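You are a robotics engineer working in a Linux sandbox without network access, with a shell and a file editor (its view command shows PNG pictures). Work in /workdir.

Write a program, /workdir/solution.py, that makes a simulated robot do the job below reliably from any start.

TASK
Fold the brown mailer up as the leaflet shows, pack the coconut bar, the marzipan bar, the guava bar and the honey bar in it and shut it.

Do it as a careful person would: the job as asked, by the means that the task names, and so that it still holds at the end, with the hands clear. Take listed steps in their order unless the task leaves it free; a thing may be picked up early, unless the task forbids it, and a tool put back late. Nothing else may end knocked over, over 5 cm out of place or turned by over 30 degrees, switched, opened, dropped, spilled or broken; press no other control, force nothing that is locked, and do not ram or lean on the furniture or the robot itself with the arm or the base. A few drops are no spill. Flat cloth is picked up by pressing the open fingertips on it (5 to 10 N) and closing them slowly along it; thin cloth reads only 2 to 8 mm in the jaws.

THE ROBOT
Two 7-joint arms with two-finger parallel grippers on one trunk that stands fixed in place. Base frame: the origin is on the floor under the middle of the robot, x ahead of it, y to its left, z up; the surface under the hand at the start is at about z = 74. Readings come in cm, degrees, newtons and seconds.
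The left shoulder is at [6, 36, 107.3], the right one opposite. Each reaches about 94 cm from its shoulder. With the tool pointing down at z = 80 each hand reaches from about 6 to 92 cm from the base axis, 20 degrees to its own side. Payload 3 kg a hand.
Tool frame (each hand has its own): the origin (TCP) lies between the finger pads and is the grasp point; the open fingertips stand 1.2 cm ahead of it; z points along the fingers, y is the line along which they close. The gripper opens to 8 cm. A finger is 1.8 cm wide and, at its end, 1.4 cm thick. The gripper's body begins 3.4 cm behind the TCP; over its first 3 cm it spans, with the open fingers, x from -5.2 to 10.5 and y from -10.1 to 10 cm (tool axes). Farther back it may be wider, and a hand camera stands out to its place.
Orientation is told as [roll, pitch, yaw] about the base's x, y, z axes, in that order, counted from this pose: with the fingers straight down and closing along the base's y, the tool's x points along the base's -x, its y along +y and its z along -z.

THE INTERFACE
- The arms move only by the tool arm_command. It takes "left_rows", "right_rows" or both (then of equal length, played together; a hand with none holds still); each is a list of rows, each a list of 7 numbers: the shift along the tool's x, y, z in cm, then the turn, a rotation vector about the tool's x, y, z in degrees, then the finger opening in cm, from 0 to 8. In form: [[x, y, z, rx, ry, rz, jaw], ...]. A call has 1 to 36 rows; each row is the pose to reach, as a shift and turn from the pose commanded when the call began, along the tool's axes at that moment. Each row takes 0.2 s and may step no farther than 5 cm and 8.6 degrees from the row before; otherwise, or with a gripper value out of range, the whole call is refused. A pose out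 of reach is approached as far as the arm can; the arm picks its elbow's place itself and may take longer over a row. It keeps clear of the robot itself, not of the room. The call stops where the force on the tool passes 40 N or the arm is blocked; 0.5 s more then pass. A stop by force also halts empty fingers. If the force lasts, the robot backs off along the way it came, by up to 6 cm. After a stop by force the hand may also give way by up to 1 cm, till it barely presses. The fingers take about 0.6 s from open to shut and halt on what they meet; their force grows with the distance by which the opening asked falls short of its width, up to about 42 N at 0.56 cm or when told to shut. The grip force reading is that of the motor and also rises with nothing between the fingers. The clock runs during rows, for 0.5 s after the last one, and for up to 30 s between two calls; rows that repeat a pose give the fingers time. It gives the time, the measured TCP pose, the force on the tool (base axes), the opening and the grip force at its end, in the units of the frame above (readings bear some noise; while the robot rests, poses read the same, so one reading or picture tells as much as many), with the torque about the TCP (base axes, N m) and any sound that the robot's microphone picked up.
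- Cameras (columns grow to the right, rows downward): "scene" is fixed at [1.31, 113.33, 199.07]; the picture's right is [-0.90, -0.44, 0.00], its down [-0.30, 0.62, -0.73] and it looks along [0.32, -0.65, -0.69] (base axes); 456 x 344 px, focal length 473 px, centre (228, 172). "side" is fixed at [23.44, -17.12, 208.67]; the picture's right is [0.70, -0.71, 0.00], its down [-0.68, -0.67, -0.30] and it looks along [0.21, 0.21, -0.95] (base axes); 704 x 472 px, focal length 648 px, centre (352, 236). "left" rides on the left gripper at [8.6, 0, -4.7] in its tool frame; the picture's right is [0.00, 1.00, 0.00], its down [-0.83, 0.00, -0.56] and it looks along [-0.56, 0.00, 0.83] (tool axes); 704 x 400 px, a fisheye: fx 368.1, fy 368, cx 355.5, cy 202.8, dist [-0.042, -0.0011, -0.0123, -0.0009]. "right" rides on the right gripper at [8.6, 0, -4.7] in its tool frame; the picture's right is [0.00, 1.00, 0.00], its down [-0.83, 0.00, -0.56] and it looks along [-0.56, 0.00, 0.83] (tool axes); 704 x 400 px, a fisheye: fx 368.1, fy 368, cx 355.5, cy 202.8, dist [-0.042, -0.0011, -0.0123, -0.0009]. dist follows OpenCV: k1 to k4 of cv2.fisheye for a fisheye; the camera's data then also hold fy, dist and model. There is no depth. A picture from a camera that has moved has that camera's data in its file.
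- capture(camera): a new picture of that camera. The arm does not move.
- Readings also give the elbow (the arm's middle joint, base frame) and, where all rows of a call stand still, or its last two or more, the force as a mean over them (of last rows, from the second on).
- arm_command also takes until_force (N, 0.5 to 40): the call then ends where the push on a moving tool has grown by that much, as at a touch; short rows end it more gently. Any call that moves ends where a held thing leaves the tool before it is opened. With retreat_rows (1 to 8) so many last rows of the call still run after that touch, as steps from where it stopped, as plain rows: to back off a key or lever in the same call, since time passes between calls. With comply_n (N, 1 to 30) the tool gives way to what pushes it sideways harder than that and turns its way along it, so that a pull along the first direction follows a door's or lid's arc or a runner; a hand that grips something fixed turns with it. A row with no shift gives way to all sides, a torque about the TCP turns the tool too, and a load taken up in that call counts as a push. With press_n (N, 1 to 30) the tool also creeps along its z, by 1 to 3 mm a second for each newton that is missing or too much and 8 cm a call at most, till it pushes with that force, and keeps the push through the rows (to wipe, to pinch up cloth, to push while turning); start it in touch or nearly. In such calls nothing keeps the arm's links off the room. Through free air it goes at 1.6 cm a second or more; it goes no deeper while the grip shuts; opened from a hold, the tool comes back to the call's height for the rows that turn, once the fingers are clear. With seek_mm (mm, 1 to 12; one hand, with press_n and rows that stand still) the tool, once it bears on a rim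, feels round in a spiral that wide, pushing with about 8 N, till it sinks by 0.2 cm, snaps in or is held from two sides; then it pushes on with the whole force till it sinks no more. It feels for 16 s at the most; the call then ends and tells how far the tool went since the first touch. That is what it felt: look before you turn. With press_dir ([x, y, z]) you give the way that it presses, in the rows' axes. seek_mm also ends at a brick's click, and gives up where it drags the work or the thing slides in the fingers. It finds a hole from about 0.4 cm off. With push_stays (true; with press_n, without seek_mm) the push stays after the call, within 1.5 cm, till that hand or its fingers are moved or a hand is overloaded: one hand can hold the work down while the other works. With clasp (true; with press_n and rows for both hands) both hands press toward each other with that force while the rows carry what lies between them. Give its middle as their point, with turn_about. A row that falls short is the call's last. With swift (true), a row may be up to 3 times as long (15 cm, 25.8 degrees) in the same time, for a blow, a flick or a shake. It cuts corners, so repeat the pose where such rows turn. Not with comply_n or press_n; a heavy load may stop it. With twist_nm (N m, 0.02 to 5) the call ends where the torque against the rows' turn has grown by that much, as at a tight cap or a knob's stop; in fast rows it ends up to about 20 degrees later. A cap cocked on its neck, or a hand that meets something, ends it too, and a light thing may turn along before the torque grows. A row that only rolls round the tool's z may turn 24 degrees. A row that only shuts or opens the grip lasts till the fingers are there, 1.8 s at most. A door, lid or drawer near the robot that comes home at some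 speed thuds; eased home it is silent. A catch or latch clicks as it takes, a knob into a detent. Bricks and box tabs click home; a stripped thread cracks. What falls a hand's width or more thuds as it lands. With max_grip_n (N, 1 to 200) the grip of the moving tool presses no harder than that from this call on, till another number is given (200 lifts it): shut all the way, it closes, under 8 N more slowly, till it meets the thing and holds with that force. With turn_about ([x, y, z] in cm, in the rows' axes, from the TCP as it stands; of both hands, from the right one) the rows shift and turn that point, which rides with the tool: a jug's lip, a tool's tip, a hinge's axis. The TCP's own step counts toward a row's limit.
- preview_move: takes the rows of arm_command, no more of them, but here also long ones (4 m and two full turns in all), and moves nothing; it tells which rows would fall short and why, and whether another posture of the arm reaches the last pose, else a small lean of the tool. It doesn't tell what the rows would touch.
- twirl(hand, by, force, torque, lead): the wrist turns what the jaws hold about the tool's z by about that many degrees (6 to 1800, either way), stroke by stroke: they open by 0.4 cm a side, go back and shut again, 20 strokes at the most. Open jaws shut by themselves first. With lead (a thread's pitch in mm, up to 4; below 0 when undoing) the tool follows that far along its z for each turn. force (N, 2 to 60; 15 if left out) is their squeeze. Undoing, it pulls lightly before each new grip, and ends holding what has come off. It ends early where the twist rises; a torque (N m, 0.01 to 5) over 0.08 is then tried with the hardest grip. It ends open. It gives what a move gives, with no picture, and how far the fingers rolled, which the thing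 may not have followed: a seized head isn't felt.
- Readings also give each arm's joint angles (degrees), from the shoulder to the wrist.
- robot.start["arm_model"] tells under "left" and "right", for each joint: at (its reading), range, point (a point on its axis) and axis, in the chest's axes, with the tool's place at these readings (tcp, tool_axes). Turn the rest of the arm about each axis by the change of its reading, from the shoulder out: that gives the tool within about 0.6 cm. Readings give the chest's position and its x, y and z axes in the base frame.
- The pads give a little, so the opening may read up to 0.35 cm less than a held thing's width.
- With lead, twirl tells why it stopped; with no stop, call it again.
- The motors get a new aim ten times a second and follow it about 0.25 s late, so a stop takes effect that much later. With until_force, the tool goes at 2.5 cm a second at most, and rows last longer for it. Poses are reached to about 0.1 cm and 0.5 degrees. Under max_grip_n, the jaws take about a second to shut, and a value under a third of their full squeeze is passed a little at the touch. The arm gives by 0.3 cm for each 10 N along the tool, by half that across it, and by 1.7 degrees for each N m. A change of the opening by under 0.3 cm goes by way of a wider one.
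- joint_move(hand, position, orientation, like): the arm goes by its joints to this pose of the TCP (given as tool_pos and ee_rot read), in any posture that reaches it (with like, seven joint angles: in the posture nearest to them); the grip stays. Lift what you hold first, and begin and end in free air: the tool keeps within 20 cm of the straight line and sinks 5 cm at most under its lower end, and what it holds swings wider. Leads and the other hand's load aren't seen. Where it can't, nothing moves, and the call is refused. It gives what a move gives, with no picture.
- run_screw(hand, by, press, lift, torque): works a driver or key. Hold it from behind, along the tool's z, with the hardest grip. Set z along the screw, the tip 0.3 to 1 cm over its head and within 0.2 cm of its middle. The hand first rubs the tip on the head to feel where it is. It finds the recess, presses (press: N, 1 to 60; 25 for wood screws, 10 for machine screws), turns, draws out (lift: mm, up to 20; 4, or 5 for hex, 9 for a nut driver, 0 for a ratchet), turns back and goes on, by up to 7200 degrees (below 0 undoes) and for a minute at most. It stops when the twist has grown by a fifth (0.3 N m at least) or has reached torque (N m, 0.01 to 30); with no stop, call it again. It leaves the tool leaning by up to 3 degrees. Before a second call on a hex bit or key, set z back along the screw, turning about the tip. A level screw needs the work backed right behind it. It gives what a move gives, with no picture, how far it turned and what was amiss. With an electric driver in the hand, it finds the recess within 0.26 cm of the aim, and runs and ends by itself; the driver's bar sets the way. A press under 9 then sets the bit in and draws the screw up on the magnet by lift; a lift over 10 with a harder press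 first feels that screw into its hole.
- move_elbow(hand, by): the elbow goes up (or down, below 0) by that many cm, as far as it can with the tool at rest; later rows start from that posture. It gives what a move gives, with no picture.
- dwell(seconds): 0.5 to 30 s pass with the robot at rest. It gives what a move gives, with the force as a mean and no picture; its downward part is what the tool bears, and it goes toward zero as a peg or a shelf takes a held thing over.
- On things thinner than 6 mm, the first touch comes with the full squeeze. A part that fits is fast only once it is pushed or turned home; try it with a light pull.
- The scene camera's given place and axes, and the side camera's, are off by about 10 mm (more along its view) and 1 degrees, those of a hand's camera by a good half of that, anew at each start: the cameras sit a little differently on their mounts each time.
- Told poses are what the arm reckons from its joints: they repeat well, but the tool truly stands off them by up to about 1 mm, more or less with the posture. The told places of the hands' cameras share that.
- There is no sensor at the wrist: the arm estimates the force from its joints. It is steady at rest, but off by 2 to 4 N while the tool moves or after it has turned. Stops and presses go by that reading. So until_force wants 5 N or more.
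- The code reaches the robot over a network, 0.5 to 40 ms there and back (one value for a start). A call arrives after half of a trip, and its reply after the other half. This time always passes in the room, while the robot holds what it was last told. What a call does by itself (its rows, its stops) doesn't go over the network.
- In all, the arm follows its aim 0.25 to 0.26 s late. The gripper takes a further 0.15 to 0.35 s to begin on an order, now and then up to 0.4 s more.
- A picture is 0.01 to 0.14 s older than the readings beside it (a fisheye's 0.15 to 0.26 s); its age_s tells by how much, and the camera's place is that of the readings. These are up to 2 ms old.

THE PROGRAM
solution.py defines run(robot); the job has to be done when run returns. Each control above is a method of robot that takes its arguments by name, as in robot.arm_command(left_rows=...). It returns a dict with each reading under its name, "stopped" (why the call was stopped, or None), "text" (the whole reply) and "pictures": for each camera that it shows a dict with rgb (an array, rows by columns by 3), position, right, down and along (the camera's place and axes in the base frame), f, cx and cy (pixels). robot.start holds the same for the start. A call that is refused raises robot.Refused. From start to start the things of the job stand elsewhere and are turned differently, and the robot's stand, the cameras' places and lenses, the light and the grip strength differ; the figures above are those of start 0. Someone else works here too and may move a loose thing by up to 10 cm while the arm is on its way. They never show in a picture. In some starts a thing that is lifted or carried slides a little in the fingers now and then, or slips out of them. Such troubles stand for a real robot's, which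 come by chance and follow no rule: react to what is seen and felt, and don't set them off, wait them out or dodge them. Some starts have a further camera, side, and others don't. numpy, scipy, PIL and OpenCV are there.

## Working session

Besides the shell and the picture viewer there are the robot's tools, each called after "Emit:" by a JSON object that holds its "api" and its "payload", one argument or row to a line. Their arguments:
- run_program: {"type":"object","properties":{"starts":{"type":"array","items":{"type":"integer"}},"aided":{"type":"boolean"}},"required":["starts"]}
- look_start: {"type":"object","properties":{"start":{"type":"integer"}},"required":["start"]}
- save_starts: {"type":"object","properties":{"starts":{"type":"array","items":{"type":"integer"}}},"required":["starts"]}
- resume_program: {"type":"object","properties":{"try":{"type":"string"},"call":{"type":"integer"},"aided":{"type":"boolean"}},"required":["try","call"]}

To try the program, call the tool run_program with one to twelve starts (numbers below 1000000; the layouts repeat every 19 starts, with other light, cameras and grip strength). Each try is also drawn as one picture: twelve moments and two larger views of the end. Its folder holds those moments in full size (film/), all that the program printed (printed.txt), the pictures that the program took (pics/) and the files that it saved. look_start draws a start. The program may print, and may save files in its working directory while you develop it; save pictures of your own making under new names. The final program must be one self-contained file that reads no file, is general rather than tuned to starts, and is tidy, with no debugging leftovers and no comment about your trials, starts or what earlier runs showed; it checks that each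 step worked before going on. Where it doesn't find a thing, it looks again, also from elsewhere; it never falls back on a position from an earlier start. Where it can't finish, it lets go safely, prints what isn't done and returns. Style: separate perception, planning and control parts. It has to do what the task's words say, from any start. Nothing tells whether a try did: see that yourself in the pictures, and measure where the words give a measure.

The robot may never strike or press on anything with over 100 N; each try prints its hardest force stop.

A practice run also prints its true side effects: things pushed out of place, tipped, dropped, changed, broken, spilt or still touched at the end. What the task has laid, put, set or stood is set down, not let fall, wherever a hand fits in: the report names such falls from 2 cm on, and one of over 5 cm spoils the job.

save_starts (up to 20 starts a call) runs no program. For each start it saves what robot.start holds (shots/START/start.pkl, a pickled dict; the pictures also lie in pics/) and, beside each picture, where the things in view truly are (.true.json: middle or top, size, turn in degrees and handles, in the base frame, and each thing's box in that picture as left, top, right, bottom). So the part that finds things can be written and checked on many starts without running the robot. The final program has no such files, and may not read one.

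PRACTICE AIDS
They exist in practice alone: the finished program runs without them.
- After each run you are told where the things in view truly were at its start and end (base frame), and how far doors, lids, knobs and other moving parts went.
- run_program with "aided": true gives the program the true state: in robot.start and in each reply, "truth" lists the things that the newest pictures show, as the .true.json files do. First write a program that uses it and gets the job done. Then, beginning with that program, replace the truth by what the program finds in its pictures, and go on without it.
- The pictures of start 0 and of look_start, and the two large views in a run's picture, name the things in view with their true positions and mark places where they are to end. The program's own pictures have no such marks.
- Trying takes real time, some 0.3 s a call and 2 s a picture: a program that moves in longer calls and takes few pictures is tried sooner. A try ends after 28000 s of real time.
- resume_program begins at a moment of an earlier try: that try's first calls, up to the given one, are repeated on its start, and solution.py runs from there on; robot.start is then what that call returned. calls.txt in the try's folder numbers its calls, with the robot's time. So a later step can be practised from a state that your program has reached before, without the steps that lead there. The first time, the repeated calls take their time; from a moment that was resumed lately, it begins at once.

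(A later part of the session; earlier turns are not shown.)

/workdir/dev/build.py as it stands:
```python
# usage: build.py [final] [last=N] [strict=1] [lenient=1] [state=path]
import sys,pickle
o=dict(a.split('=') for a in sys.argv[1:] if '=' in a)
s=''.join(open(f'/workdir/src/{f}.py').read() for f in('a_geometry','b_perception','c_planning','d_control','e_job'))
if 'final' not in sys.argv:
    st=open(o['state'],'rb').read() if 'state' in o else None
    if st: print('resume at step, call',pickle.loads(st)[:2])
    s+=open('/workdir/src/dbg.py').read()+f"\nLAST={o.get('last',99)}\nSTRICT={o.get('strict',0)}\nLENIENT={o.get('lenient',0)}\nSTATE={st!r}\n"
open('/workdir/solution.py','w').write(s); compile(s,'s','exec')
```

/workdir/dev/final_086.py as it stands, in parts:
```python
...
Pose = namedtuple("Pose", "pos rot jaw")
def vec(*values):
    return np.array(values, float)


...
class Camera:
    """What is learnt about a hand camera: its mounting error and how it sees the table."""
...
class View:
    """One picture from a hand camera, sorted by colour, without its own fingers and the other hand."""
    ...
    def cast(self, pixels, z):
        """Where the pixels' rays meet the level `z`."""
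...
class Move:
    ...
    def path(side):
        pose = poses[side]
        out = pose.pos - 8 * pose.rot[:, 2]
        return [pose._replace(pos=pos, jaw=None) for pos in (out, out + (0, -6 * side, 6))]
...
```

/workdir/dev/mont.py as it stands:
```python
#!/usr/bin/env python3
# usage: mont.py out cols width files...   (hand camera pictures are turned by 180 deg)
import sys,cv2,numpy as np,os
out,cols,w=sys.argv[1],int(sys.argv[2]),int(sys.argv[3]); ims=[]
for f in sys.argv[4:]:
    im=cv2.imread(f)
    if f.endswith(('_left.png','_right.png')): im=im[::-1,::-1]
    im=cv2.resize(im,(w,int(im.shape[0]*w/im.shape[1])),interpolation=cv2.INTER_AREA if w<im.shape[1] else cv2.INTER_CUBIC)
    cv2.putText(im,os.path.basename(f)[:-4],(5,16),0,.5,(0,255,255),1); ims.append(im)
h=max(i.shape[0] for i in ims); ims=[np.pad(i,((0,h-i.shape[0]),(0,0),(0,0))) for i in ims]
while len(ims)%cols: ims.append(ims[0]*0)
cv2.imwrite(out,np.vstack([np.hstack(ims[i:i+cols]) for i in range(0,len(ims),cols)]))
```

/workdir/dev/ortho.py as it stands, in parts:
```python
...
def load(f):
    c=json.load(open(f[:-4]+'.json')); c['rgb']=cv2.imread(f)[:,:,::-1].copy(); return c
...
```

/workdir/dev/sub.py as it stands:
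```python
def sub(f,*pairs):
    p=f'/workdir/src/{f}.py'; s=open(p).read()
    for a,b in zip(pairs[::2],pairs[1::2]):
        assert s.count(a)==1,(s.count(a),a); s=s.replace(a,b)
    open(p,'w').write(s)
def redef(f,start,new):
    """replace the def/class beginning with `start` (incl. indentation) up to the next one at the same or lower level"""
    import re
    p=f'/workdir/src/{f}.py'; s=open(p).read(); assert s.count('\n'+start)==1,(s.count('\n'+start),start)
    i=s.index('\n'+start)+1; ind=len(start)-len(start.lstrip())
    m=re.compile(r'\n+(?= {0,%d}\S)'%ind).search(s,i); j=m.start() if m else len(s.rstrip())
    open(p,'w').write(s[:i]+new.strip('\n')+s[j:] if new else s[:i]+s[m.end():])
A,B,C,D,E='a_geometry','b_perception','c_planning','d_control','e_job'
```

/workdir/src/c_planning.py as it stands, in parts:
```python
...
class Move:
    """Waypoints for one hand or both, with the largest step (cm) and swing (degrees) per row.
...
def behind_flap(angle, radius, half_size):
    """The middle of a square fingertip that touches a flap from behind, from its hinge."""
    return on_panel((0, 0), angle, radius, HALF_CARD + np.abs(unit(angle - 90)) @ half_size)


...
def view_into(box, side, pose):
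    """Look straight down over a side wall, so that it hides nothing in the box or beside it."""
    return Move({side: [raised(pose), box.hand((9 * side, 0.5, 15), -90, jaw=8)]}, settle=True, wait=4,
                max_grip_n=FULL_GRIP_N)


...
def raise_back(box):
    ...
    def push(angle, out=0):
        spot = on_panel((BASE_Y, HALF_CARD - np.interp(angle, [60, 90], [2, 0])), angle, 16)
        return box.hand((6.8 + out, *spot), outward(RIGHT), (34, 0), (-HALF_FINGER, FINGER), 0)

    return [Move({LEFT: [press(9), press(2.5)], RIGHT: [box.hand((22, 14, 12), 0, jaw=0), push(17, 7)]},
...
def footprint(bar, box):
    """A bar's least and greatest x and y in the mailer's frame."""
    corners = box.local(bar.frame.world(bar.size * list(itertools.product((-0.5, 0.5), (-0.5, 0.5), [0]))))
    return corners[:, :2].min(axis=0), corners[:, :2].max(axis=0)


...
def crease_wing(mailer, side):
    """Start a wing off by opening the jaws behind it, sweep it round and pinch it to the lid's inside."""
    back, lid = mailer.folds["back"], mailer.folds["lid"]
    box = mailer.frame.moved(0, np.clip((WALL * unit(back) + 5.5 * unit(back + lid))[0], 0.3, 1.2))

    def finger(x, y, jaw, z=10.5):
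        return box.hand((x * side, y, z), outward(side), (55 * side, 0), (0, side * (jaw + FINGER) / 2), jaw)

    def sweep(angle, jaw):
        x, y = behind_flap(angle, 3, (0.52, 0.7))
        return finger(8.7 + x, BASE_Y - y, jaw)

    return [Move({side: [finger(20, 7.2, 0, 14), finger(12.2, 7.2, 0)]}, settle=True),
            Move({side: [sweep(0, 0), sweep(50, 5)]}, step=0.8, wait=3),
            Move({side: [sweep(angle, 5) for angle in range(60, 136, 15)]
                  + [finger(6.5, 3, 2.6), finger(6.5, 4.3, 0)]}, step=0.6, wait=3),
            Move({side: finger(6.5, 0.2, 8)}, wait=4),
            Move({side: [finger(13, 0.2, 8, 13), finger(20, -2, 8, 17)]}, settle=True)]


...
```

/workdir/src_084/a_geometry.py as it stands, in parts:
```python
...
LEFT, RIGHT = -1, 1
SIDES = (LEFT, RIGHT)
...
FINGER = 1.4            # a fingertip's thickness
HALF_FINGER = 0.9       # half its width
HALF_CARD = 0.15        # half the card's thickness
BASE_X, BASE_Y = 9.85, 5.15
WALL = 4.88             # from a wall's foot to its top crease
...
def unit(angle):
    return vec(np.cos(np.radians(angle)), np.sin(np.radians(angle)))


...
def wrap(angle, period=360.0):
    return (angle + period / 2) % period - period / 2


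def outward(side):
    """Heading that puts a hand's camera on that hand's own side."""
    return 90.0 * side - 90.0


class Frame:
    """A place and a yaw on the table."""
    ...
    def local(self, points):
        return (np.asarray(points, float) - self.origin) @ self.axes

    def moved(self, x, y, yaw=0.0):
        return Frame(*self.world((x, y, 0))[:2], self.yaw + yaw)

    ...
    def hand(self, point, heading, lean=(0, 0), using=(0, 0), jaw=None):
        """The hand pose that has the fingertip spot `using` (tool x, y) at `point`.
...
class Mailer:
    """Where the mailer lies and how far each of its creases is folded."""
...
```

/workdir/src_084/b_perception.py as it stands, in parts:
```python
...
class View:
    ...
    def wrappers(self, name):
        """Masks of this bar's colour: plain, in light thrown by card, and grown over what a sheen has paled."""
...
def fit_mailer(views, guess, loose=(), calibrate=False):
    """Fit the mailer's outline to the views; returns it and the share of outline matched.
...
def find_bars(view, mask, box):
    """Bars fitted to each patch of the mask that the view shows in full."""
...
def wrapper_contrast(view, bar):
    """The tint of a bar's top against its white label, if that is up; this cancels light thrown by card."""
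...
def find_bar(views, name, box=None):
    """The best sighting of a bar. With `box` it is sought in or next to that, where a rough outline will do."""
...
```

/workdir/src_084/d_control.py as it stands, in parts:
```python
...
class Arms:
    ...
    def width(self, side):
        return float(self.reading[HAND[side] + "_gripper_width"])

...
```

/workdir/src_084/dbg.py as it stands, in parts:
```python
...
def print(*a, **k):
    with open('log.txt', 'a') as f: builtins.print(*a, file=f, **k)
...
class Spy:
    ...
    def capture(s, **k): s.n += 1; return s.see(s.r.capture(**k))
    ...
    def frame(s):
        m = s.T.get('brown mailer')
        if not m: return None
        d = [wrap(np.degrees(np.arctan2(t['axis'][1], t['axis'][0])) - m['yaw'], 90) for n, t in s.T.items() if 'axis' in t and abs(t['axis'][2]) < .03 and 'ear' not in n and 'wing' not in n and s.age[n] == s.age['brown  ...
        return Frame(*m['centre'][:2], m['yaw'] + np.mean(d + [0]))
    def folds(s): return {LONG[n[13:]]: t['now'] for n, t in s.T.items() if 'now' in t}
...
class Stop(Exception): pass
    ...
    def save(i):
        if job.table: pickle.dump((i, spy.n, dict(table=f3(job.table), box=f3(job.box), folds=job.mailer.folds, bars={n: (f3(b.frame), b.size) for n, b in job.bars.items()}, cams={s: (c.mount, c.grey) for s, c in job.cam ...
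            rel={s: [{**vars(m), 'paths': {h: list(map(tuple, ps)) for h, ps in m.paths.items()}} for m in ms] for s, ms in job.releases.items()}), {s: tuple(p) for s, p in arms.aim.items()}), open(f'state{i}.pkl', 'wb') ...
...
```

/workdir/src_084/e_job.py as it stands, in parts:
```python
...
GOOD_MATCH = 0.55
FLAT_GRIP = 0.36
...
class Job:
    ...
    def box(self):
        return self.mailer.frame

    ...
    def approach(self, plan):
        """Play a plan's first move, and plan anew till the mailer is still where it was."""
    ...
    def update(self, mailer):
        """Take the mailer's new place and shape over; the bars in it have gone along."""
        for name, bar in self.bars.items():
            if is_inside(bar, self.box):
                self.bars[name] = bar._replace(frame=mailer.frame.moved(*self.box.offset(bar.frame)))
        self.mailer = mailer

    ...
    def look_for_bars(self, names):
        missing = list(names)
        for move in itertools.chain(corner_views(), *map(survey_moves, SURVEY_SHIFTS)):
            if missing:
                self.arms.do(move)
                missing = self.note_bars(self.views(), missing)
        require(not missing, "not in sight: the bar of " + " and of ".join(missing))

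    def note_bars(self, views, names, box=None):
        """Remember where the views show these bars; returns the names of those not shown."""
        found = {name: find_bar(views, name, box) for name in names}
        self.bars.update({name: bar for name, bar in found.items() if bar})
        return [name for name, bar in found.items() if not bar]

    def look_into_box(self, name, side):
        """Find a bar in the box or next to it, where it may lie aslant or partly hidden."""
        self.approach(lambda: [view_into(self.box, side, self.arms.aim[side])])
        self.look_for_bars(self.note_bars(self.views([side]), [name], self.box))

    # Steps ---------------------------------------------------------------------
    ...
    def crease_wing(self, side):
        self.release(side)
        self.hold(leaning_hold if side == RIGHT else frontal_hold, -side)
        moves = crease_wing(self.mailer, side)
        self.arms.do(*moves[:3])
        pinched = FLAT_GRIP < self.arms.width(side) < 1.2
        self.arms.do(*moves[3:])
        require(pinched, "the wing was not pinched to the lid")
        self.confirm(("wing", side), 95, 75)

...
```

View /workdir/dev/in086.png

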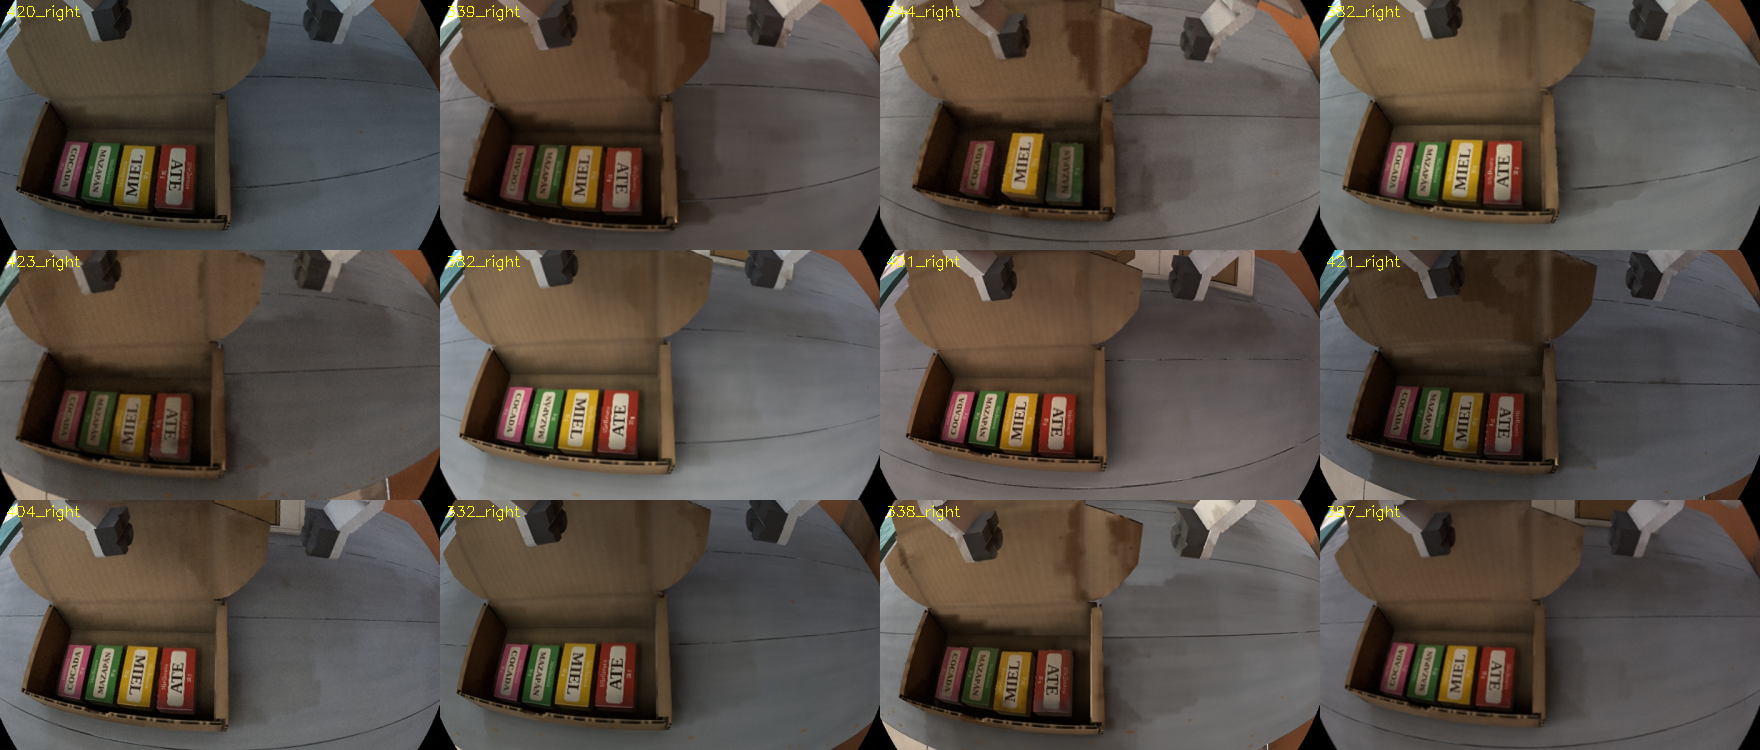

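View /workdir/dev/end086.png

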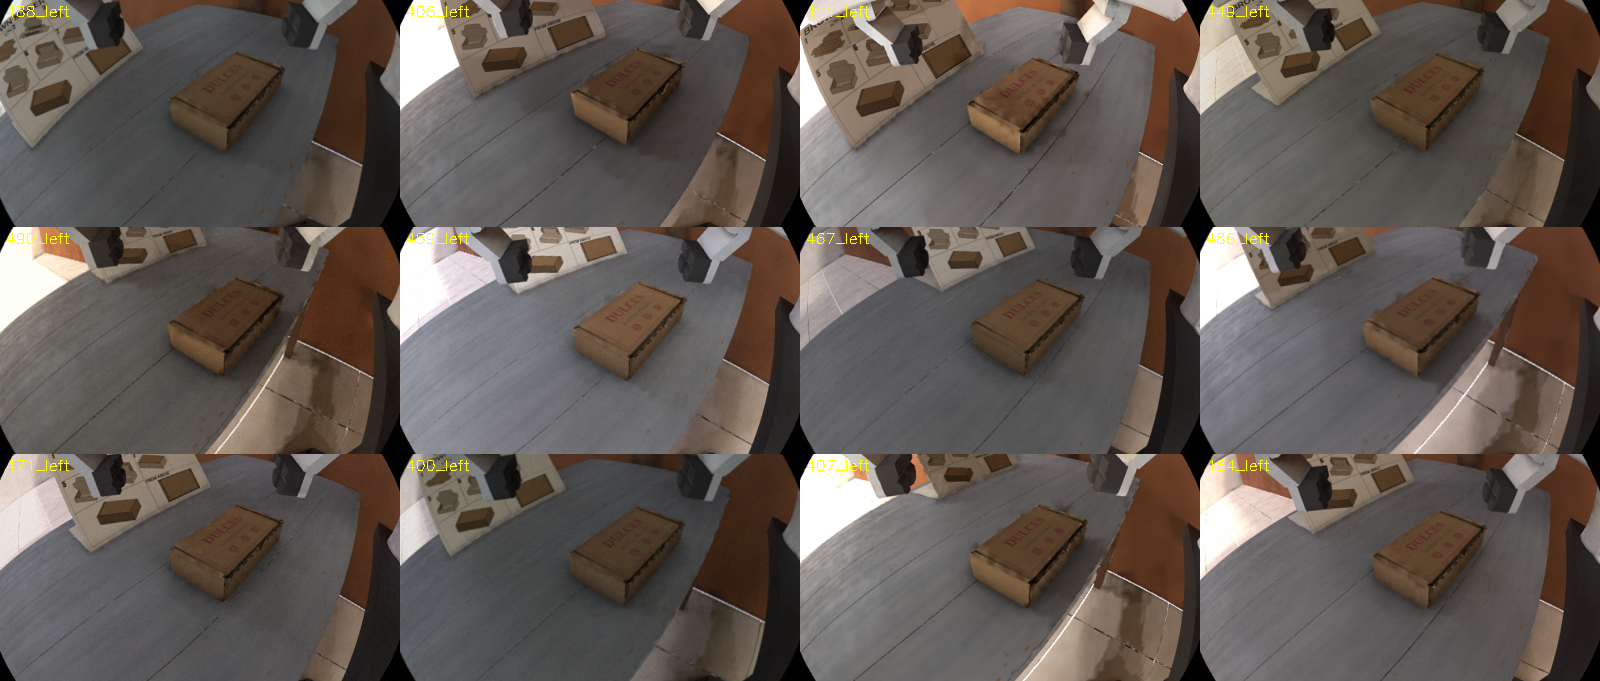

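```bash
cd /workdir && awk '{printf "%s:%s%s ", $1,$2,substr($4,1,1)}' runs/086_start1056/calls.txt | cut -d' ' -f62-100; ls runs/086_start1056/pics/*.png | xargs -n1 basename | tr '\n' ' ' | cut -d' ' -f28-48; python3 - <<'E'
import json,glob
for s in range(19):
    L=None
    for f in glob.glob(f'/workdir/shots/{s}/pics/*.true.json'):
        d=json.load(open(f)); d=d if isinstance(d,list) else d.get('things',d)
        for t in d:
            if t['name']=='leaflet': L=t
    print(s, L and (L.get('centre') or L.get('middle'), L.get('yaw'), L.get('size')), end=' | ')
E
```

```text
62:111.4a 63:111.4c 64:111.5c 65:113.4a 66:116.5a 67:118.6a 68:121.1a 69:122.7a 70:123.8a 71:123.8c 72:127.8a 73:129.7a 74:132.8a 75:134.2a 76:137.5a 77:138.6a 78:139.5a 79:142.0a 80:143.5a 81:145.0a 82:146.9a 83:146.9c 84:147.0c 85:150.0a 86:151.3a 87:152.6a 88:155.9a 89:159.3a 90:162.2a 91:162.2c 92:162.2c 93:164.7a 94:164.7c 95:164.8c 96:168.0a 97:170.3a 98:176.4a 99:179.7a 100:182.1a
103_left.png 104_right.png 113_left.png 114_right.png 116_left.png 117_right.png 128_left.png 129_right.png 132_left.png 133_right.png 139_right.png 152_right.png 163_right.png 182_left.png 193_left.png 195_left.png 204_right.png 228_right.png 235_left.png 263_left.png 264_right.png
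0 None | 1 None | 2 None | 3 None | 4 None | 5 None | 6 None | 7 None | 8 None | 9 None | 10 None | 11 None | 12 ([78.3, 10.0, 87.3], -85.0, [42.0, 19.3, 26.5]) | 13 None | 14 None | 15 None | 16 None | 17 None | 18 None | 
```

```bash
cd /workdir && cp solution.py dev/keep.py && cat > solution.py <<'E'
def run(robot):
    s=robot.start
    print(s['stopped'][:60] if s.get('stopped') else None, s['right_tool_pos'], s['right_ee_rot'], s['right_force'], s['right_moment'])
    for c in ('scene','right','left'): robot.capture(camera=c)['pictures'][c]['rgb']
E
```

```text
(no output)
```

Emit:
{"api": "resume_program", "payload": {
  "try": "086_start1056",
  "call": 85
}}

```text
start 1056: the program ran to its end; ended at 150 s after 3 calls; force stops 2, the hardest at 40 N; side effects: none; picture: runs/087_start1056/film.png
truly, at the start (base frame, cm): brown mailer middle [44.6, -1.1, 74.1], turned -79.0 degrees; coconut bar middle [41.9, 29.4, 74.8], turned 19.0 degrees; brown mailer inside top [45.0, -1.0, 74.3], turned -79.0 degrees; marzipan bar middle [51.6, 22.3, 74.8], turned 94.0 degrees; guava bar middle [47.1, -39.5, 74.8], turned -54.0 degrees; honey bar middle [61.6, -23.1, 74.8], turned 65.0 degrees; brown mailer right inner wall middle [48.1, -18.5, 74.1], turned to 0.0 degrees (shut 90.0, open 0.0); brown mailer right wall top middle [47.5, -15.9, 74.1], turned to 0.0 degrees (shut 90.0, open 0.0); brown mailer right back ear middle [54.2, -11.1, 74.1], turned to 0.0 degrees (shut 90.0, open 0.0); brown mailer left inner wall middle [41.1, 16.4, 74.1], turned to 0.0 degrees (shut 90.0, open 0.0); brown mailer right outer wall middle [47.0, -13.1, 74.1], turned to -0.0 degrees (shut 90.0, open 0.0); brown mailer left back ear middle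 [49.7, 11.9, 74.1], turned to 0.0 degrees (shut 90.0, open 0.0); brown mailer left wall top middle [41.7, 13.7, 74.1], turned to 0.0 degrees (shut 90.0, open 0.0); brown mailer left outer wall middle [42.2, 11.0, 74.1], turned to -0.0 degrees (shut 90.0, open 0.0); brown mailer right lid wing middle [61.5, -8.4, 74.1], turned to 0.0 degrees (shut 90.0, open 0.0); brown mailer left lid wing middle [57.4, 12.1, 74.1], turned to 0.0 degrees (shut 90.0, open 0.0)
truly, at the end (base frame, cm): brown mailer middle [41.5, 0.2, 74.1], turned -90.0 degrees; coconut bar middle [41.9, 29.4, 74.8], turned 19.0 degrees; brown mailer inside top [41.9, 0.2, 74.3], turned -90.0 degrees; marzipan bar middle [51.9, 33.4, 74.8], turned -179.0 degrees; guava bar middle [47.1, -39.5, 74.8], turned -54.0 degrees; honey bar middle [60.2, -32.5, 74.8], turned 0.0 degrees; brown mailer left inner wall middle [41.6, 18.0, 74.2], turned to -0.0 degrees (shut 90.0, open 0.0); brown mailer left wall top middle [41.6, 15.3, 74.2], turned to 0.3 degrees (shut 90.0, open 0.0); brown mailer left outer wall middle [41.6, 12.5, 74.2], turned to 0.3 degrees (shut 90.0, open 0.0); brown mailer right lid wing middle [55.9, -10.3, 78.1], turned to 1.0 degrees (shut 90.0, open 0.0); brown mailer left front ear middle [34.9, 11.9, 75.9], turned to 0.0 degrees (shut 90.0, open 0.0); brown mailer left back ear middle [48.8, 11.9, 75.1], turned to 0.2 degrees (shut 90.0, open 0.0); brown mailer right back ear middle [48.8, -11.5, 75.1], turned to 0.8 degrees (shut 90.0, open 0.0); brown mailer tuck flap middle [62.3, 0.2, 80.8], turned to 0.3 degrees (shut 90.0, open 0.0); brown mailer left lid wing middle [55.9, 10.6, 78.1], turned to 0.2 degrees (shut 90.0, open 0.0); brown mailer lid middle [55.8, 0.2, 78.0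], turned to 0.2 degrees (shut 90.0, open 0.0)
truly, parts that move: brown mailer right inner wall turns from 90 (shut) to 0 (open) degrees: 0 at the start, 0 to 0 on the way, -0 at the end; brown mailer right wall top turns from 90 (shut) to 0 (open) degrees: 0 at the start, 0 to 0.3 on the way, 0.3 at the end; brown mailer right back ear turns from 90 (shut) to 0 (open) degrees: 0 at the start, 0 to 0.8 on the way, 0.8 at the end; brown mailer left inner wall turns from 90 (shut) to 0 (open) degrees: 0 at the start, 0 to 0 on the way, -0 at the end; brown mailer right outer wall turns from 90 (shut) to 0 (open) degrees: -0 at the start, -0 to 1.1 on the way, 0.8 at the end; brown mailer left back ear turns from 90 (shut) to 0 (open) degrees: 0 at the start, 0 to 0.2 on the way, 0.2 at the end; brown mailer left wall top turns from 90 (shut) to 0 (open) degrees: 0 at the start, 0 to 0.4 on the way, 0.3 at the end; brown mailer left outer wall turns from 90 (shut) to 0 (open) degrees: -0 at the start, -0 to 0.3 on the way, 0.3 at the end
stopped in row 11 (right hand): the force on the tool passed [63.2, -15.21, 77.64] [0.2, -31.4, 90.1] [0.7, -0.1, 0.5] [0.03, 0.12, -0.08]
```

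```bash
cd /workdir && python3 dev/build.py final; d=$(ls -d runs/* | tail -1); python3 dev/mont.py dev/k1056.png 2 620 $(ls $d/pics/*.png | tail -3) runs/086_start1056/pics/117_right.png
```

```text
(no output)
```

View /workdir/dev/k1056.png

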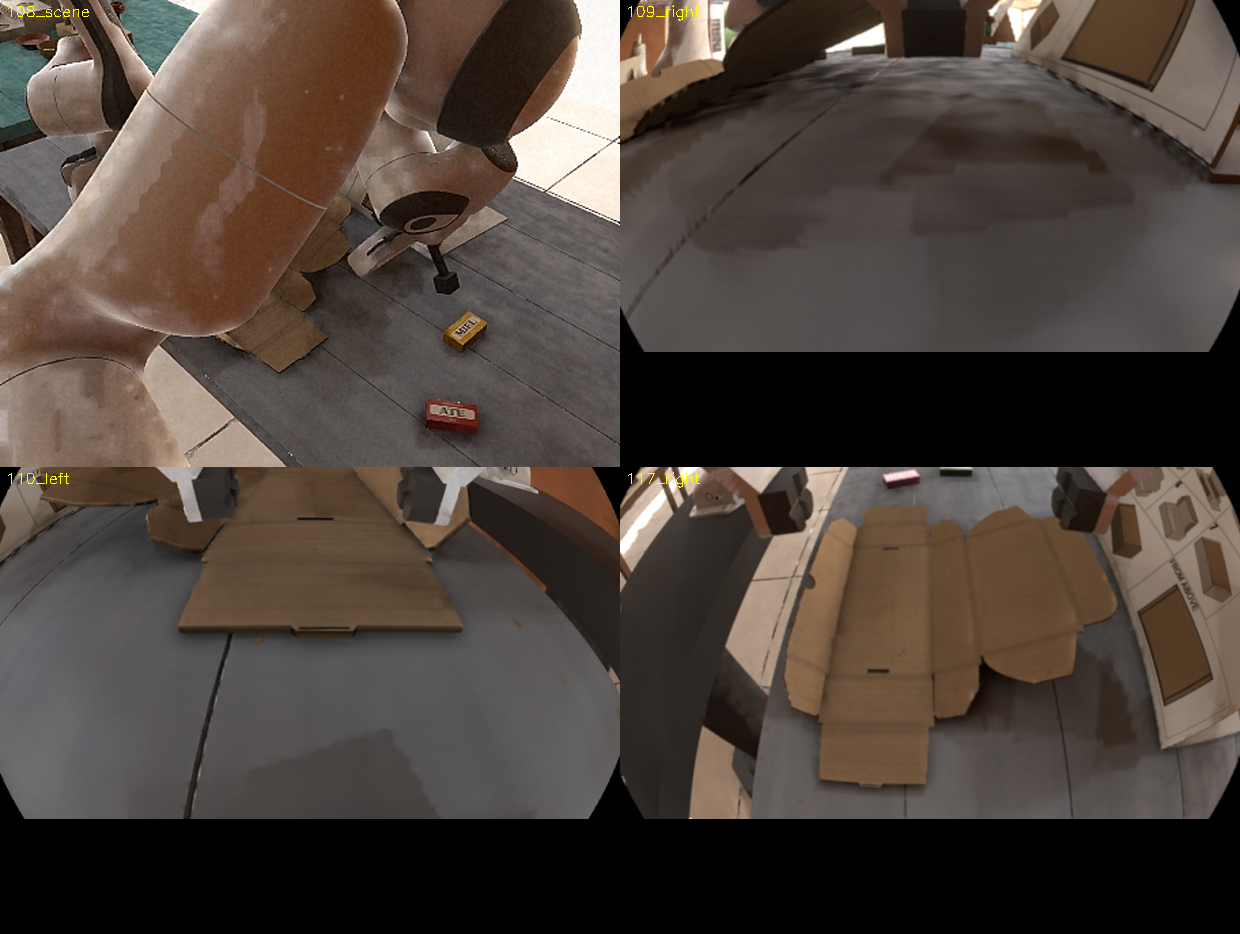

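```bash
cd /workdir && cat > dev/chk.py <<'E'
import json,sys,numpy as np
from PIL import Image
sys.path.insert(0,'/workdir'); import importlib.util
exec(open('/workdir/dev/final_086.py').read())
def view(f):
    p=json.load(open(f[:-4]+'.json')); p['rgb']=np.array(Image.open(f).convert('RGB'))
    return View(p,Camera(),8,Pose(vec(0,0,300),np.eye(3),0))
v=view('/workdir/runs/086_start1056/pics/117_right.png'); k=704/620
print('leaflet foot',v.cast(np.array([[1163-620,748-467],[1125-620,620-467]])*k,74).round(1))
E
python3 dev/chk.py; python3 dev/mont.py dev/k1057.png 2 620 runs/086_start1057/pics/277_left.png runs/086_start1057/pics/286_left.png; sed -n 1,40p dev/bt3.py | cut -c1-200
```

```text
leaflet foot [[ 2.2 19.1]
 [24.9 -8.7]]
import pickle,sys,numpy as np
np.set_printoptions(precision=2,suppress=True,linewidth=200)
SL=dict(coconut=-5.5,marzipan=-1.8,guava=5.6,honey=1.9)
for f in sys.argv[1:]:
    D=pickle.load(open(f,'rb')); print(f)
    C={k[1]:v for k,v in D.items() if k[0]=='close'}; a=np.array([x for v in C.values() for x in v.values()])
    print(' close',len(C),'none',[k[14:].replace('/pics','') for k,v in C.items() if not v][:6],sum(not v for v in C.values()),'side',(a[:,3]<3).sum(),'misfit',np.percentile(a[:,4],[50,90,100]))
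    for n,h in (('coconut','left'),('marzipan','left'),('guava','right'),('honey','right'),('coconut','right'),('marzipan','right')):
        B={k[1]:v for k,v in D.items() if k[0]=='box' and h in k[1]}; a=np.array([v[n] for v in B.values() if n in v]); ok=abs(a[:,0]-SL[n])<1.5
        print(' box',n,h,len(B),len(a),'far',(~ok).sum(),'side',(a[:,3]<3).sum(),'dx',np.percentile(a[ok,0]-SL[n],[0,10,50,90,100]),'y',np.percentile(a[ok,1],[0,50,100]),'yaw',np.percentile(abs(a[ok,2
```

View /workdir/dev/k1057.png

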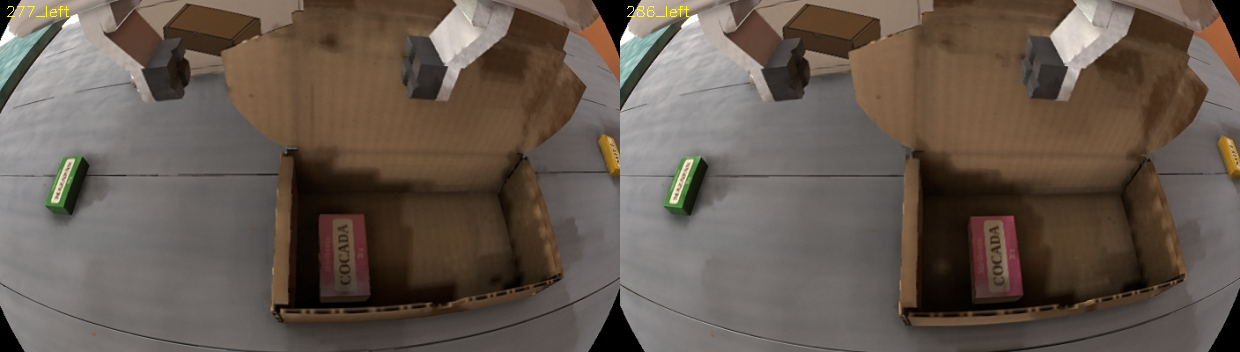

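```bash
cd /workdir && cat runs/086_start1057/pics/277_left.json | tr -d '\n ' | cut -c1-500; echo; cat dev/bt2.py | cut -c1-260
```

```text
{"position":[38.75,8.92,95.0],"right":[0.0037,0.9999,0.0108],"down":[0.8258,-0.0092,0.5638],"along":[0.5639,0.0068,-0.8258],"f":368.1,"cx":355.5,"cy":202.8,"fy":368.0,"dist":[-0.042,-0.0011,-0.0123,-0.0009],"model":"fisheye","age_s":0.222}

# bar finder on close views and box views: bt2.py out.pkl batches...
exec(open('/workdir/dev/h.py').read())
import re,multiprocessing
def one(R):
    out={}
    for f in sorted(f for f in glob.glob(R+'/pics/*.png') if re.search('left|right',f))[8:]:
        p=json.load(open(f[:-4]+'.json')); x,y,z=p['position']; al=vec(*p['along'])
        if abs(z-85.4)<.25 and abs(al[2]+.826)<.02:
            v=view(f); tcp=vec(x,y)+8.6*al[:2]/np.linalg.norm(al[:2]); r={}
            for n in (('coconut','marzipan') if 'left' in f else ('guava','honey')):
                b=find_bar([v],n)
                if b and np.linalg.norm(b.frame.xy-tcp)<4: r[n]=(*(b.frame.xy-tcp),wrap(b.frame.yaw-np.degrees(np.arctan2(al[1],al[0])),180),b.size[1],b.misfit,b.perch)
            out['close',f]=r
        if abs(z-94.9)<.25 and al[0]>.5 and 6<abs(y)<12:
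            v=view(f); s=LEFT if 'left' in f else RIGHT; box=Frame(x,y,np.degrees(np.arctan2(al[1],al[0]))-90).moved(-9*s,8.1); r={}
            for n in BAR_TINTS:
                b=find_bar([v],n,box)
                if b: r[n]=(*box.local(b.frame.origin)[:2],wrap(b.frame.yaw-box.yaw-90,180),b.size[1],b.misfit,b.perch)
            out['box',f]=r
    return out
with multiprocessing.Pool() as p: res=p.map(one,sorted(sum([glob.glob(f'/workdir/runs/{b}_*') for b in sys.argv[2:]],[])))
pickle.dump({k:v for r in res for k,v in r.items()},open(sys.argv[1],'wb'))
```

```bash
cd /workdir && cat > dev/chk.py <<'E'
exec(open('/workdir/dev/h.py').read())
np.set_printoptions(precision=2,suppress=True)
v=view('/workdir/runs/086_start1056/pics/117_right.png'); k=704/620
px=np.array([[1163-620,748-467],[1125-620,620-467]])*k
print('leaflet foot',v.cast(vec(703,399)-px,74).round(1))
f='/workdir/runs/086_start1057/pics/277_left.png'
v=view(f); box=Frame(38.75,8.92,-89.3).moved(9,8.1)
for i,m in enumerate(v.wrappers('coconut')):
    for b in find_bars(v,m,box):
        c=wrapper_contrast(v,b)
        print(i,box.local(b.frame.origin)[:2],round(wrap(b.frame.yaw-box.yaw-90,180)),b.size[1],round(b.misfit,2),b.perch,c,round(np.degrees(np.arctan2(*c[::-1]))),footprint(b,box)[0])
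import PIL.Image as I
I.fromarray(np.hstack([(m[40:180,240:400]*255).astype(np.uint8)[::-1,::-1] for m in (*v.wrappers('coconut'),v.lit,v.usable)])).save('/workdir/dev/m1057.png')
E
python3 dev/chk.py; python3 dev/bt2.py dev/bt_086.pkl 084 086 && python3 dev/bt3.py dev/bt_086.pkl
```

```text
leaflet foot [[ 72.6 -19.4]
 [ 72.6  -2. ]]
0 [-6.69 -1.03] 1 3.2 0.27 0 [ 0.44 -0.26] -30 [-8.35 -4.07]
1 [-6.74 -0.84] 1 3.2 0.29 0 [ 0.46 -0.26] -29 [-8.4  -3.87]
2 [-6.69 -1.03] 1 3.2 0.27 0 [ 0.44 -0.26] -30 [-8.35 -4.07]
3 [-5.16 -0.69] 4 3.2 0.5 0 [-0.35  0.41] 131 [-6.97 -3.79]
3 [-5.94  4.91] 66 3.2 0.64 0 [0.3  0.44] 55 [-9.33  2.24]
3 [-10.06   0.88] -2 1.7 0.7 0 [0.35 0.4 ] 49 [-11.    -2.14]
dev/bt_086.pkl
 close 144 none ['084_start1045/335_right.png', '084_start1051/015_left.png', '084_start1052/015_left.png', '084_start1054/015_right.png', '086_start1060/329_left.png', '086_start1061/044_right.png'] 7 side 0 misfit [0.07 0.17 0.24]
 box coconut left 92 90 far 0 side 0 dx [-1.19 -0.64  0.17  0.79  0.96] y [-1.67 -1.04  0.09] yaw [2.14 3.85] misfit [0.05 0.12 0.27]
 box marzipan left 92 44 far 2 side 0 dx [-0.69 -0.27  0.21  0.69  1.06] y [-1.6  -0.86  0.07] yaw [1.51 2.64] misfit [0.07 0.13 0.16]
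 box guava right 92 90 far 2 side 0 dx [-0.85 -0.65 -0.06  0.39  0.62] y [-2.   -0.79 -0.11] yaw [1.85 2.66] misfit [0.06 0.09 0.14]
 box honey right 92 44 far 0 side 0 dx [-1.41 -0.7  -0.12  0.31  0.6 ] y [-1.94 -0.81  0.91] yaw [1.66 2.57] misfit [0.07 0.09 0.11]
 box coconut right 92 92 far 4 side 0 dx [-1.3  -0.98 -0.21  0.58  1.32] y [-1.96 -0.88  0.07] yaw [2.52 3.46] misfit [0.06 0.1  0.14]
 box marzipan right 92 92 far 4 side 0 dx [-1.06 -0.69 -0.01  0.42  1.  ] y [-1.93 -0.82  0.06] yaw [2.02 2.58] misfit [0.05 0.09 0.14]
```

View /workdir/dev/m1057.png

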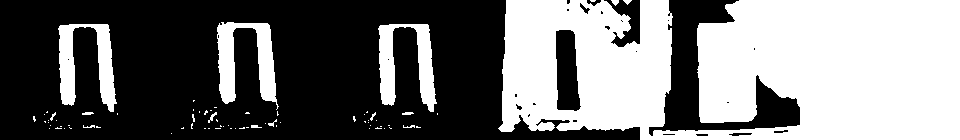

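```bash
cd /workdir && cat > dev/bt4.py <<'E'
exec(open('/workdir/dev/h.py').read())
import re,multiprocessing
np.set_printoptions(precision=2,suppress=True,linewidth=200)
FO={'front':84,'back':85,**{(n,s):89.5 for s in SIDES for n in ("front ear","back ear","outer","top","inner")}}
def one(R):
    out=[]
    for f in sorted(f for f in glob.glob(R+'/pics/*.png') if re.search('left|right',f))[8:]:
        p=json.load(open(f[:-4]+'.json')); x,y,z=p['position']; al=vec(*p['along'])
        if abs(z-94.9)<.25 and al[0]>.5 and 6<abs(y)<12:
            v=view(f); s=LEFT if 'left' in f else RIGHT; box=Frame(x,y,np.degrees(np.arctan2(al[1],al[0]))-90).moved(-9*s,8.1)
            b=find_bar([v],'coconut' if s==LEFT else 'guava',box)
            if not b: continue
            r=[]
            for loose in ({},{'lid':3,'back':3,'front':3}):
                M,q=fit_mailer([v],Mailer(box,FO),loose); r+=[s*M.frame.local(b.frame.origin)[0],np.abs(footprint(b,M.frame))[:,0].max(),q,box.local(M.frame.origin)[1],M.frame.yaw-box.yaw]
            out.append([s*box.local(b.frame.origin)[0],*r])
            if '1057/pics/277' in f: print(np.array(out[-1]))
    return [] if '1057' in R else out
with multiprocessing.Pool() as p: res=np.array(sum(p.map(one,sorted(glob.glob('/workdir/runs/08[46]_*'))),[]))
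print(len(res)); print(np.percentile(res,[0,5,50,95,100],axis=0))
E
python3 dev/bt4.py
```

```text
[ 6.69  5.91  7.6   0.62 -0.31 -0.64  5.94  7.65  0.63 -0.31 -0.91]
172
[[ 4.62  4.84  6.54  0.48 -1.17 -1.39  4.86  6.55  0.57 -1.13 -1.46]
 [ 4.78  5.12  6.77  0.59 -0.94 -0.89  5.07  6.77  0.61 -0.93 -0.82]
 [ 5.42  5.48  7.11  0.72 -0.11  0.14  5.49  7.12  0.75 -0.08  0.13]
 [ 6.15  5.72  7.34  0.9   0.55  0.93  5.74  7.37  0.96  0.57  0.94]
 [ 6.33  5.82  7.48  0.94  0.94  1.2   5.82  7.46  0.97  0.95  1.22]]
```

```bash
cd /workdir && python3 - <<'E'
exec(open('dev/sub.py').read())
sub(E,'''        """Find a bar in the box or next to it, where it may lie aslant or partly hidden."""
        self.approach(lambda: [view_into(self.box, side, self.arms.aim[side])])
        self.look_for_bars(self.note_bars(self.views([side]), [name], self.box))
''','''        """Find a bar in the box or next to it; both are measured in one view, whose error then cancels."""
        self.approach(lambda: [view_into(self.box, side, self.arms.aim[side])])
        views = self.views([side])
        mailer, match = fit_mailer(views, self.mailer)
        if match > GOOD_MATCH:
            self.update(mailer)
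        self.look_for_bars(self.note_bars(views, [name], self.box))
''')
sub(C,'''        return box.hand((6.8 + out, *spot), outward(RIGHT), (34, 0), (-HALF_FINGER, FINGER), 0)
''','''        # While it is far out, the hand leans toward the robot, away from what stands at the back.
        lean = 34, -np.interp(angle, [30, 70], [16, 0])
        return box.hand((6.8 + out, *spot), outward(RIGHT), lean, (-HALF_FINGER, FINGER), 0)
''')
E
cat > dev/wexp.py <<'E'

def crease_wing(mailer, side):
    back, lid = mailer.folds["back"], mailer.folds["lid"]
    box = mailer.frame.moved(0, np.clip((WALL * unit(back) + 5.5 * unit(back + lid))[0], 0.3, 1.2))
    X = 5.8 if side == RIGHT else 7.1
    def finger(x, y, jaw, z=10.5):
        return box.hand((x * side, y, z), outward(side), (55 * side, 0), (0, side * (jaw + FINGER) / 2), jaw)
    def sweep(angle, jaw):
        x, y = behind_flap(angle, 3, (0.52, 0.7))
        return finger(8.7 + x, BASE_Y - y, jaw)
    return [Move({side: [finger(20, 7.2, 0, 14), finger(12.2, 7.2, 0)]}, settle=True),
            Move({side: [sweep(0, 0), sweep(50, 5)]}, step=0.8, wait=3),
            Move({side: [sweep(angle, 5) for angle in range(60, 136, 15)]
                  + [finger(X, 3, 2.6), finger(X, 4.3, 0)]}, step=0.6, wait=3),
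            Move({side: finger(X, 0.2, 8)}, wait=4),
            Move({side: [finger(13, 0.2, 8, 13), finger(20, -2, 8, 17)]}, settle=True)]
E
python3 dev/build.py last=17 state=runs/083_start239/state16.pkl && cat dev/wexp.py >> solution.py
```

```text
resume at step, call (16, 307)
```

Emit:
{"api": "resume_program", "payload": {
  "try": "083_start239",
  "call": 307,
  "aided": true
}}

```text
start 239: the program ran to its end; ended at 635 s after 22 calls; force stops 0; side effects: parcel front is still touched; parcel mazapan was dropped, not set down; parcel ate was dropped, not set down; marzipan bar was let fall 6 cm into its place; guava bar was let fall 5 cm into its place; picture: runs/088_start239/film.png
truly, at the start (base frame, cm): brown mailer middle [44.6, -1.1, 74.1], turned -79.0 degrees; coconut bar middle [41.9, 29.4, 74.8], turned 19.0 degrees; brown mailer inside top [45.0, -1.0, 74.3], turned -79.0 degrees; marzipan bar middle [51.6, 22.3, 74.8], turned 94.0 degrees; guava bar middle [47.1, -39.5, 74.8], turned -54.0 degrees; honey bar middle [61.6, -23.1, 74.8], turned 65.0 degrees; brown mailer left back ear middle [49.7, 11.9, 74.1], turned to 0.0 degrees (shut 90.0, open 0.0); brown mailer left inner wall middle [41.1, 16.4, 74.1], turned to 0.0 degrees (shut 90.0, open 0.0); brown mailer left wall top middle [41.7, 13.7, 74.1], turned to 0.0 degrees (shut 90.0, open 0.0); brown mailer right inner wall middle [48.1, -18.5, 74.1], turned to 0.0 degrees (shut 90.0, open 0.0); brown mailer left lid wing middle [57.4, 12.1, 74.1], turned to 0.0 degrees (shut 90.0, open 0.0); brown mailer left outer wall middle [42.2, 11.0, 74.1], turned to -0.0 degrees (shut 90.0, open 0.0); brown mailer right back ear middle [54.2, -11.1, 74.1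], turned to 0.0 degrees (shut 90.0, open 0.0); brown mailer right lid wing middle [61.5, -8.4, 74.1], turned to 0.0 degrees (shut 90.0, open 0.0); brown mailer right wall top middle [47.5, -15.9, 74.1], turned to 0.0 degrees (shut 90.0, open 0.0); brown mailer right outer wall middle [47.0, -13.1, 74.1], turned to -0.0 degrees (shut 90.0, open 0.0)
truly, at the end (base frame, cm): brown mailer middle [46.8, -0.3, 74.1], turned -92.0 degrees; coconut bar middle [46.2, 5.3, 75.1], turned -2.0 degrees; brown mailer inside top [47.2, -0.4, 74.3], turned -92.0 degrees; marzipan bar middle [45.8, 0.0, 75.1], turned 178.0 degrees; guava bar middle [45.6, -4.4, 75.1], turned 178.0 degrees; honey bar middle [45.9, 0.0, 76.8], turned -2.0 degrees; brown mailer front wall middle [41.4, -0.2, 76.6], turned to 84.2 degrees (shut 90.0, open 0.0); brown mailer right front ear middle [43.3, -9.8, 76.7], turned to 89.3 degrees (shut 90.0, open 0.0); brown mailer right inner wall middle [46.5, -9.5, 76.7], turned to 86.9 degrees (shut 90.0, open 0.0); brown mailer right wall top middle [46.5, -9.9, 79.0], turned to 92.3 degrees (shut 90.0, open 0.0); brown mailer right outer wall middle [46.5, -10.2, 76.6], turned to 89.3 degrees (shut 90.0, open 0.0); brown mailer back wall middle [52.2, -0.5, 76.6], turned to 84.2 degrees (shut 90.0, open 0.0); brown mailer right lid wing middle [51.0, -8.8, 84.3], turned to 100.9 degrees (shut 90.0, open 0.0); brown mailer left front ear middle [43.9, 9.3, 76.7], turned to 89.4 degrees (shut 90.0, open 0.0); brown mailer lid middle [52.9, -0.5, 84.0], turned to 0.1 degrees (shut 90.0, open 0.0); brown mailer left inner wall middle [47.1, 8.8, 76.7], turned to 88.3 degrees (shut 90.0, open 0.0)
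truly, parts that move: brown mailer left back ear turns from 90 (shut) to 0 (open) degrees: 0 at the start, 0 to 0 on the way, 0 at the end; brown mailer left inner wall turns from 90 (shut) to 0 (open) degrees: 0 at the start, 0 to 88.3 on the way, 88.3 at the end; brown mailer left wall top turns from 90 (shut) to 0 (open) degrees: 0 at the start, 0 to 91.1 on the way, 90.8 at the end; brown mailer right inner wall turns from 90 (shut) to 0 (open) degrees: 0 at the start, 0 to 86.9 on the way, 86.9 at the end; brown mailer left lid wing turns from 90 (shut) to 0 (open) degrees: 0 at the start, 0 to 172 on the way, 93.7 at the end; brown mailer left outer wall turns from 90 (shut) to 0 (open) degrees: -0 at the start, -0 to 89.4 on the way, 89.4 at the end; brown mailer right back ear turns from 90 (shut) to 0 (open) degrees: 0 at the start, 0 to 89.4 on the way, 89.3 at the end; brown mailer right lid wing turns from 90 (shut) to 0 (open) degrees: 0 at the start, 0 to 172 on the way, 100.9 at the end
```

```bash
cd /workdir && python3 dev/build.py final; d=$(ls -d runs/* | tail -1); grep -E "[rl]w=" $d/log.txt | sed -E 's/ +/ /g' | cut -c1-100
```

```text
 .309/1 l[1,-2,8]j0.27 r[5,4,-2]j5.02 [-0.0,-0.1,-0.5] z0.1 rw=20
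 .310/2 l[1,-1,8]j0.27 r[4,2,-2]j0.67 [-0.3,0.1,1.2] z0.1 L=4 rw=172 T=42
 .311/0 l[2,-2,8]j0.27 r[2,2,-2]j8.00 [-0.2,-0.0,0.6] z0.1 L=0 rw=101
 look 314 q=0.74 0s moved [-0.2,0.0,0.0] err [-0.1,0.0,-0.6] rw=95(101)
 .324/1 l[0,2,3]j4.91 r[4,-1,6]j0.27 [0.1,0.2,0.1] z0.1 B=89 lw=16
 .325/2 l[-1,-2,8]j0.42 r[6,2,3]j0.27 [0.3,0.4,-1.0] lw=172 L=5 T=37
 .326/0 l[2,-1,3]j8.00 r[6,1,4]j0.27 [0.2,0.3,-1.0] lw=94 L=0
 look 329 q=0.89 0s moved [0.2,0.3,-0.0] err [0.1,0.1,0.5] T=42(37) lw=95(94) rw=95(101)
 folds li=88 lt=91 lo=89 F=84 B=84 lw=94 rfe=89 ri=87 rt=92 rw=101 rbe=89 ro=89 T=37 lfe=89
```

```bash
cd /workdir && python3 - <<'E'
exec(open('dev/sub.py').read())
sub(C,'[finger(6.5, 3, 2.6), finger(6.5, 4.3, 0)]','[finger(7, 3, 2.6), finger(7, 4.3, 0)]','finger(6.5, 0.2, 8)','finger(7, 0.2, 8)',
'sweep it round and pinch it to the lid\'s inside."""','sweep it round to the lid and pinch the crease."""')
sub(E,'pinched = FLAT_GRIP < self.arms.width(side) < 1.2','pinched = 2 * HALF_CARD < self.arms.width(side) < 1.2')
E
python3 dev/build.py final && cp solution.py dev/final_089.py && rm -rf src_089 && cp -r src src_089 && awk 'length>118' solution.py | wc -l
```

```text
0
```

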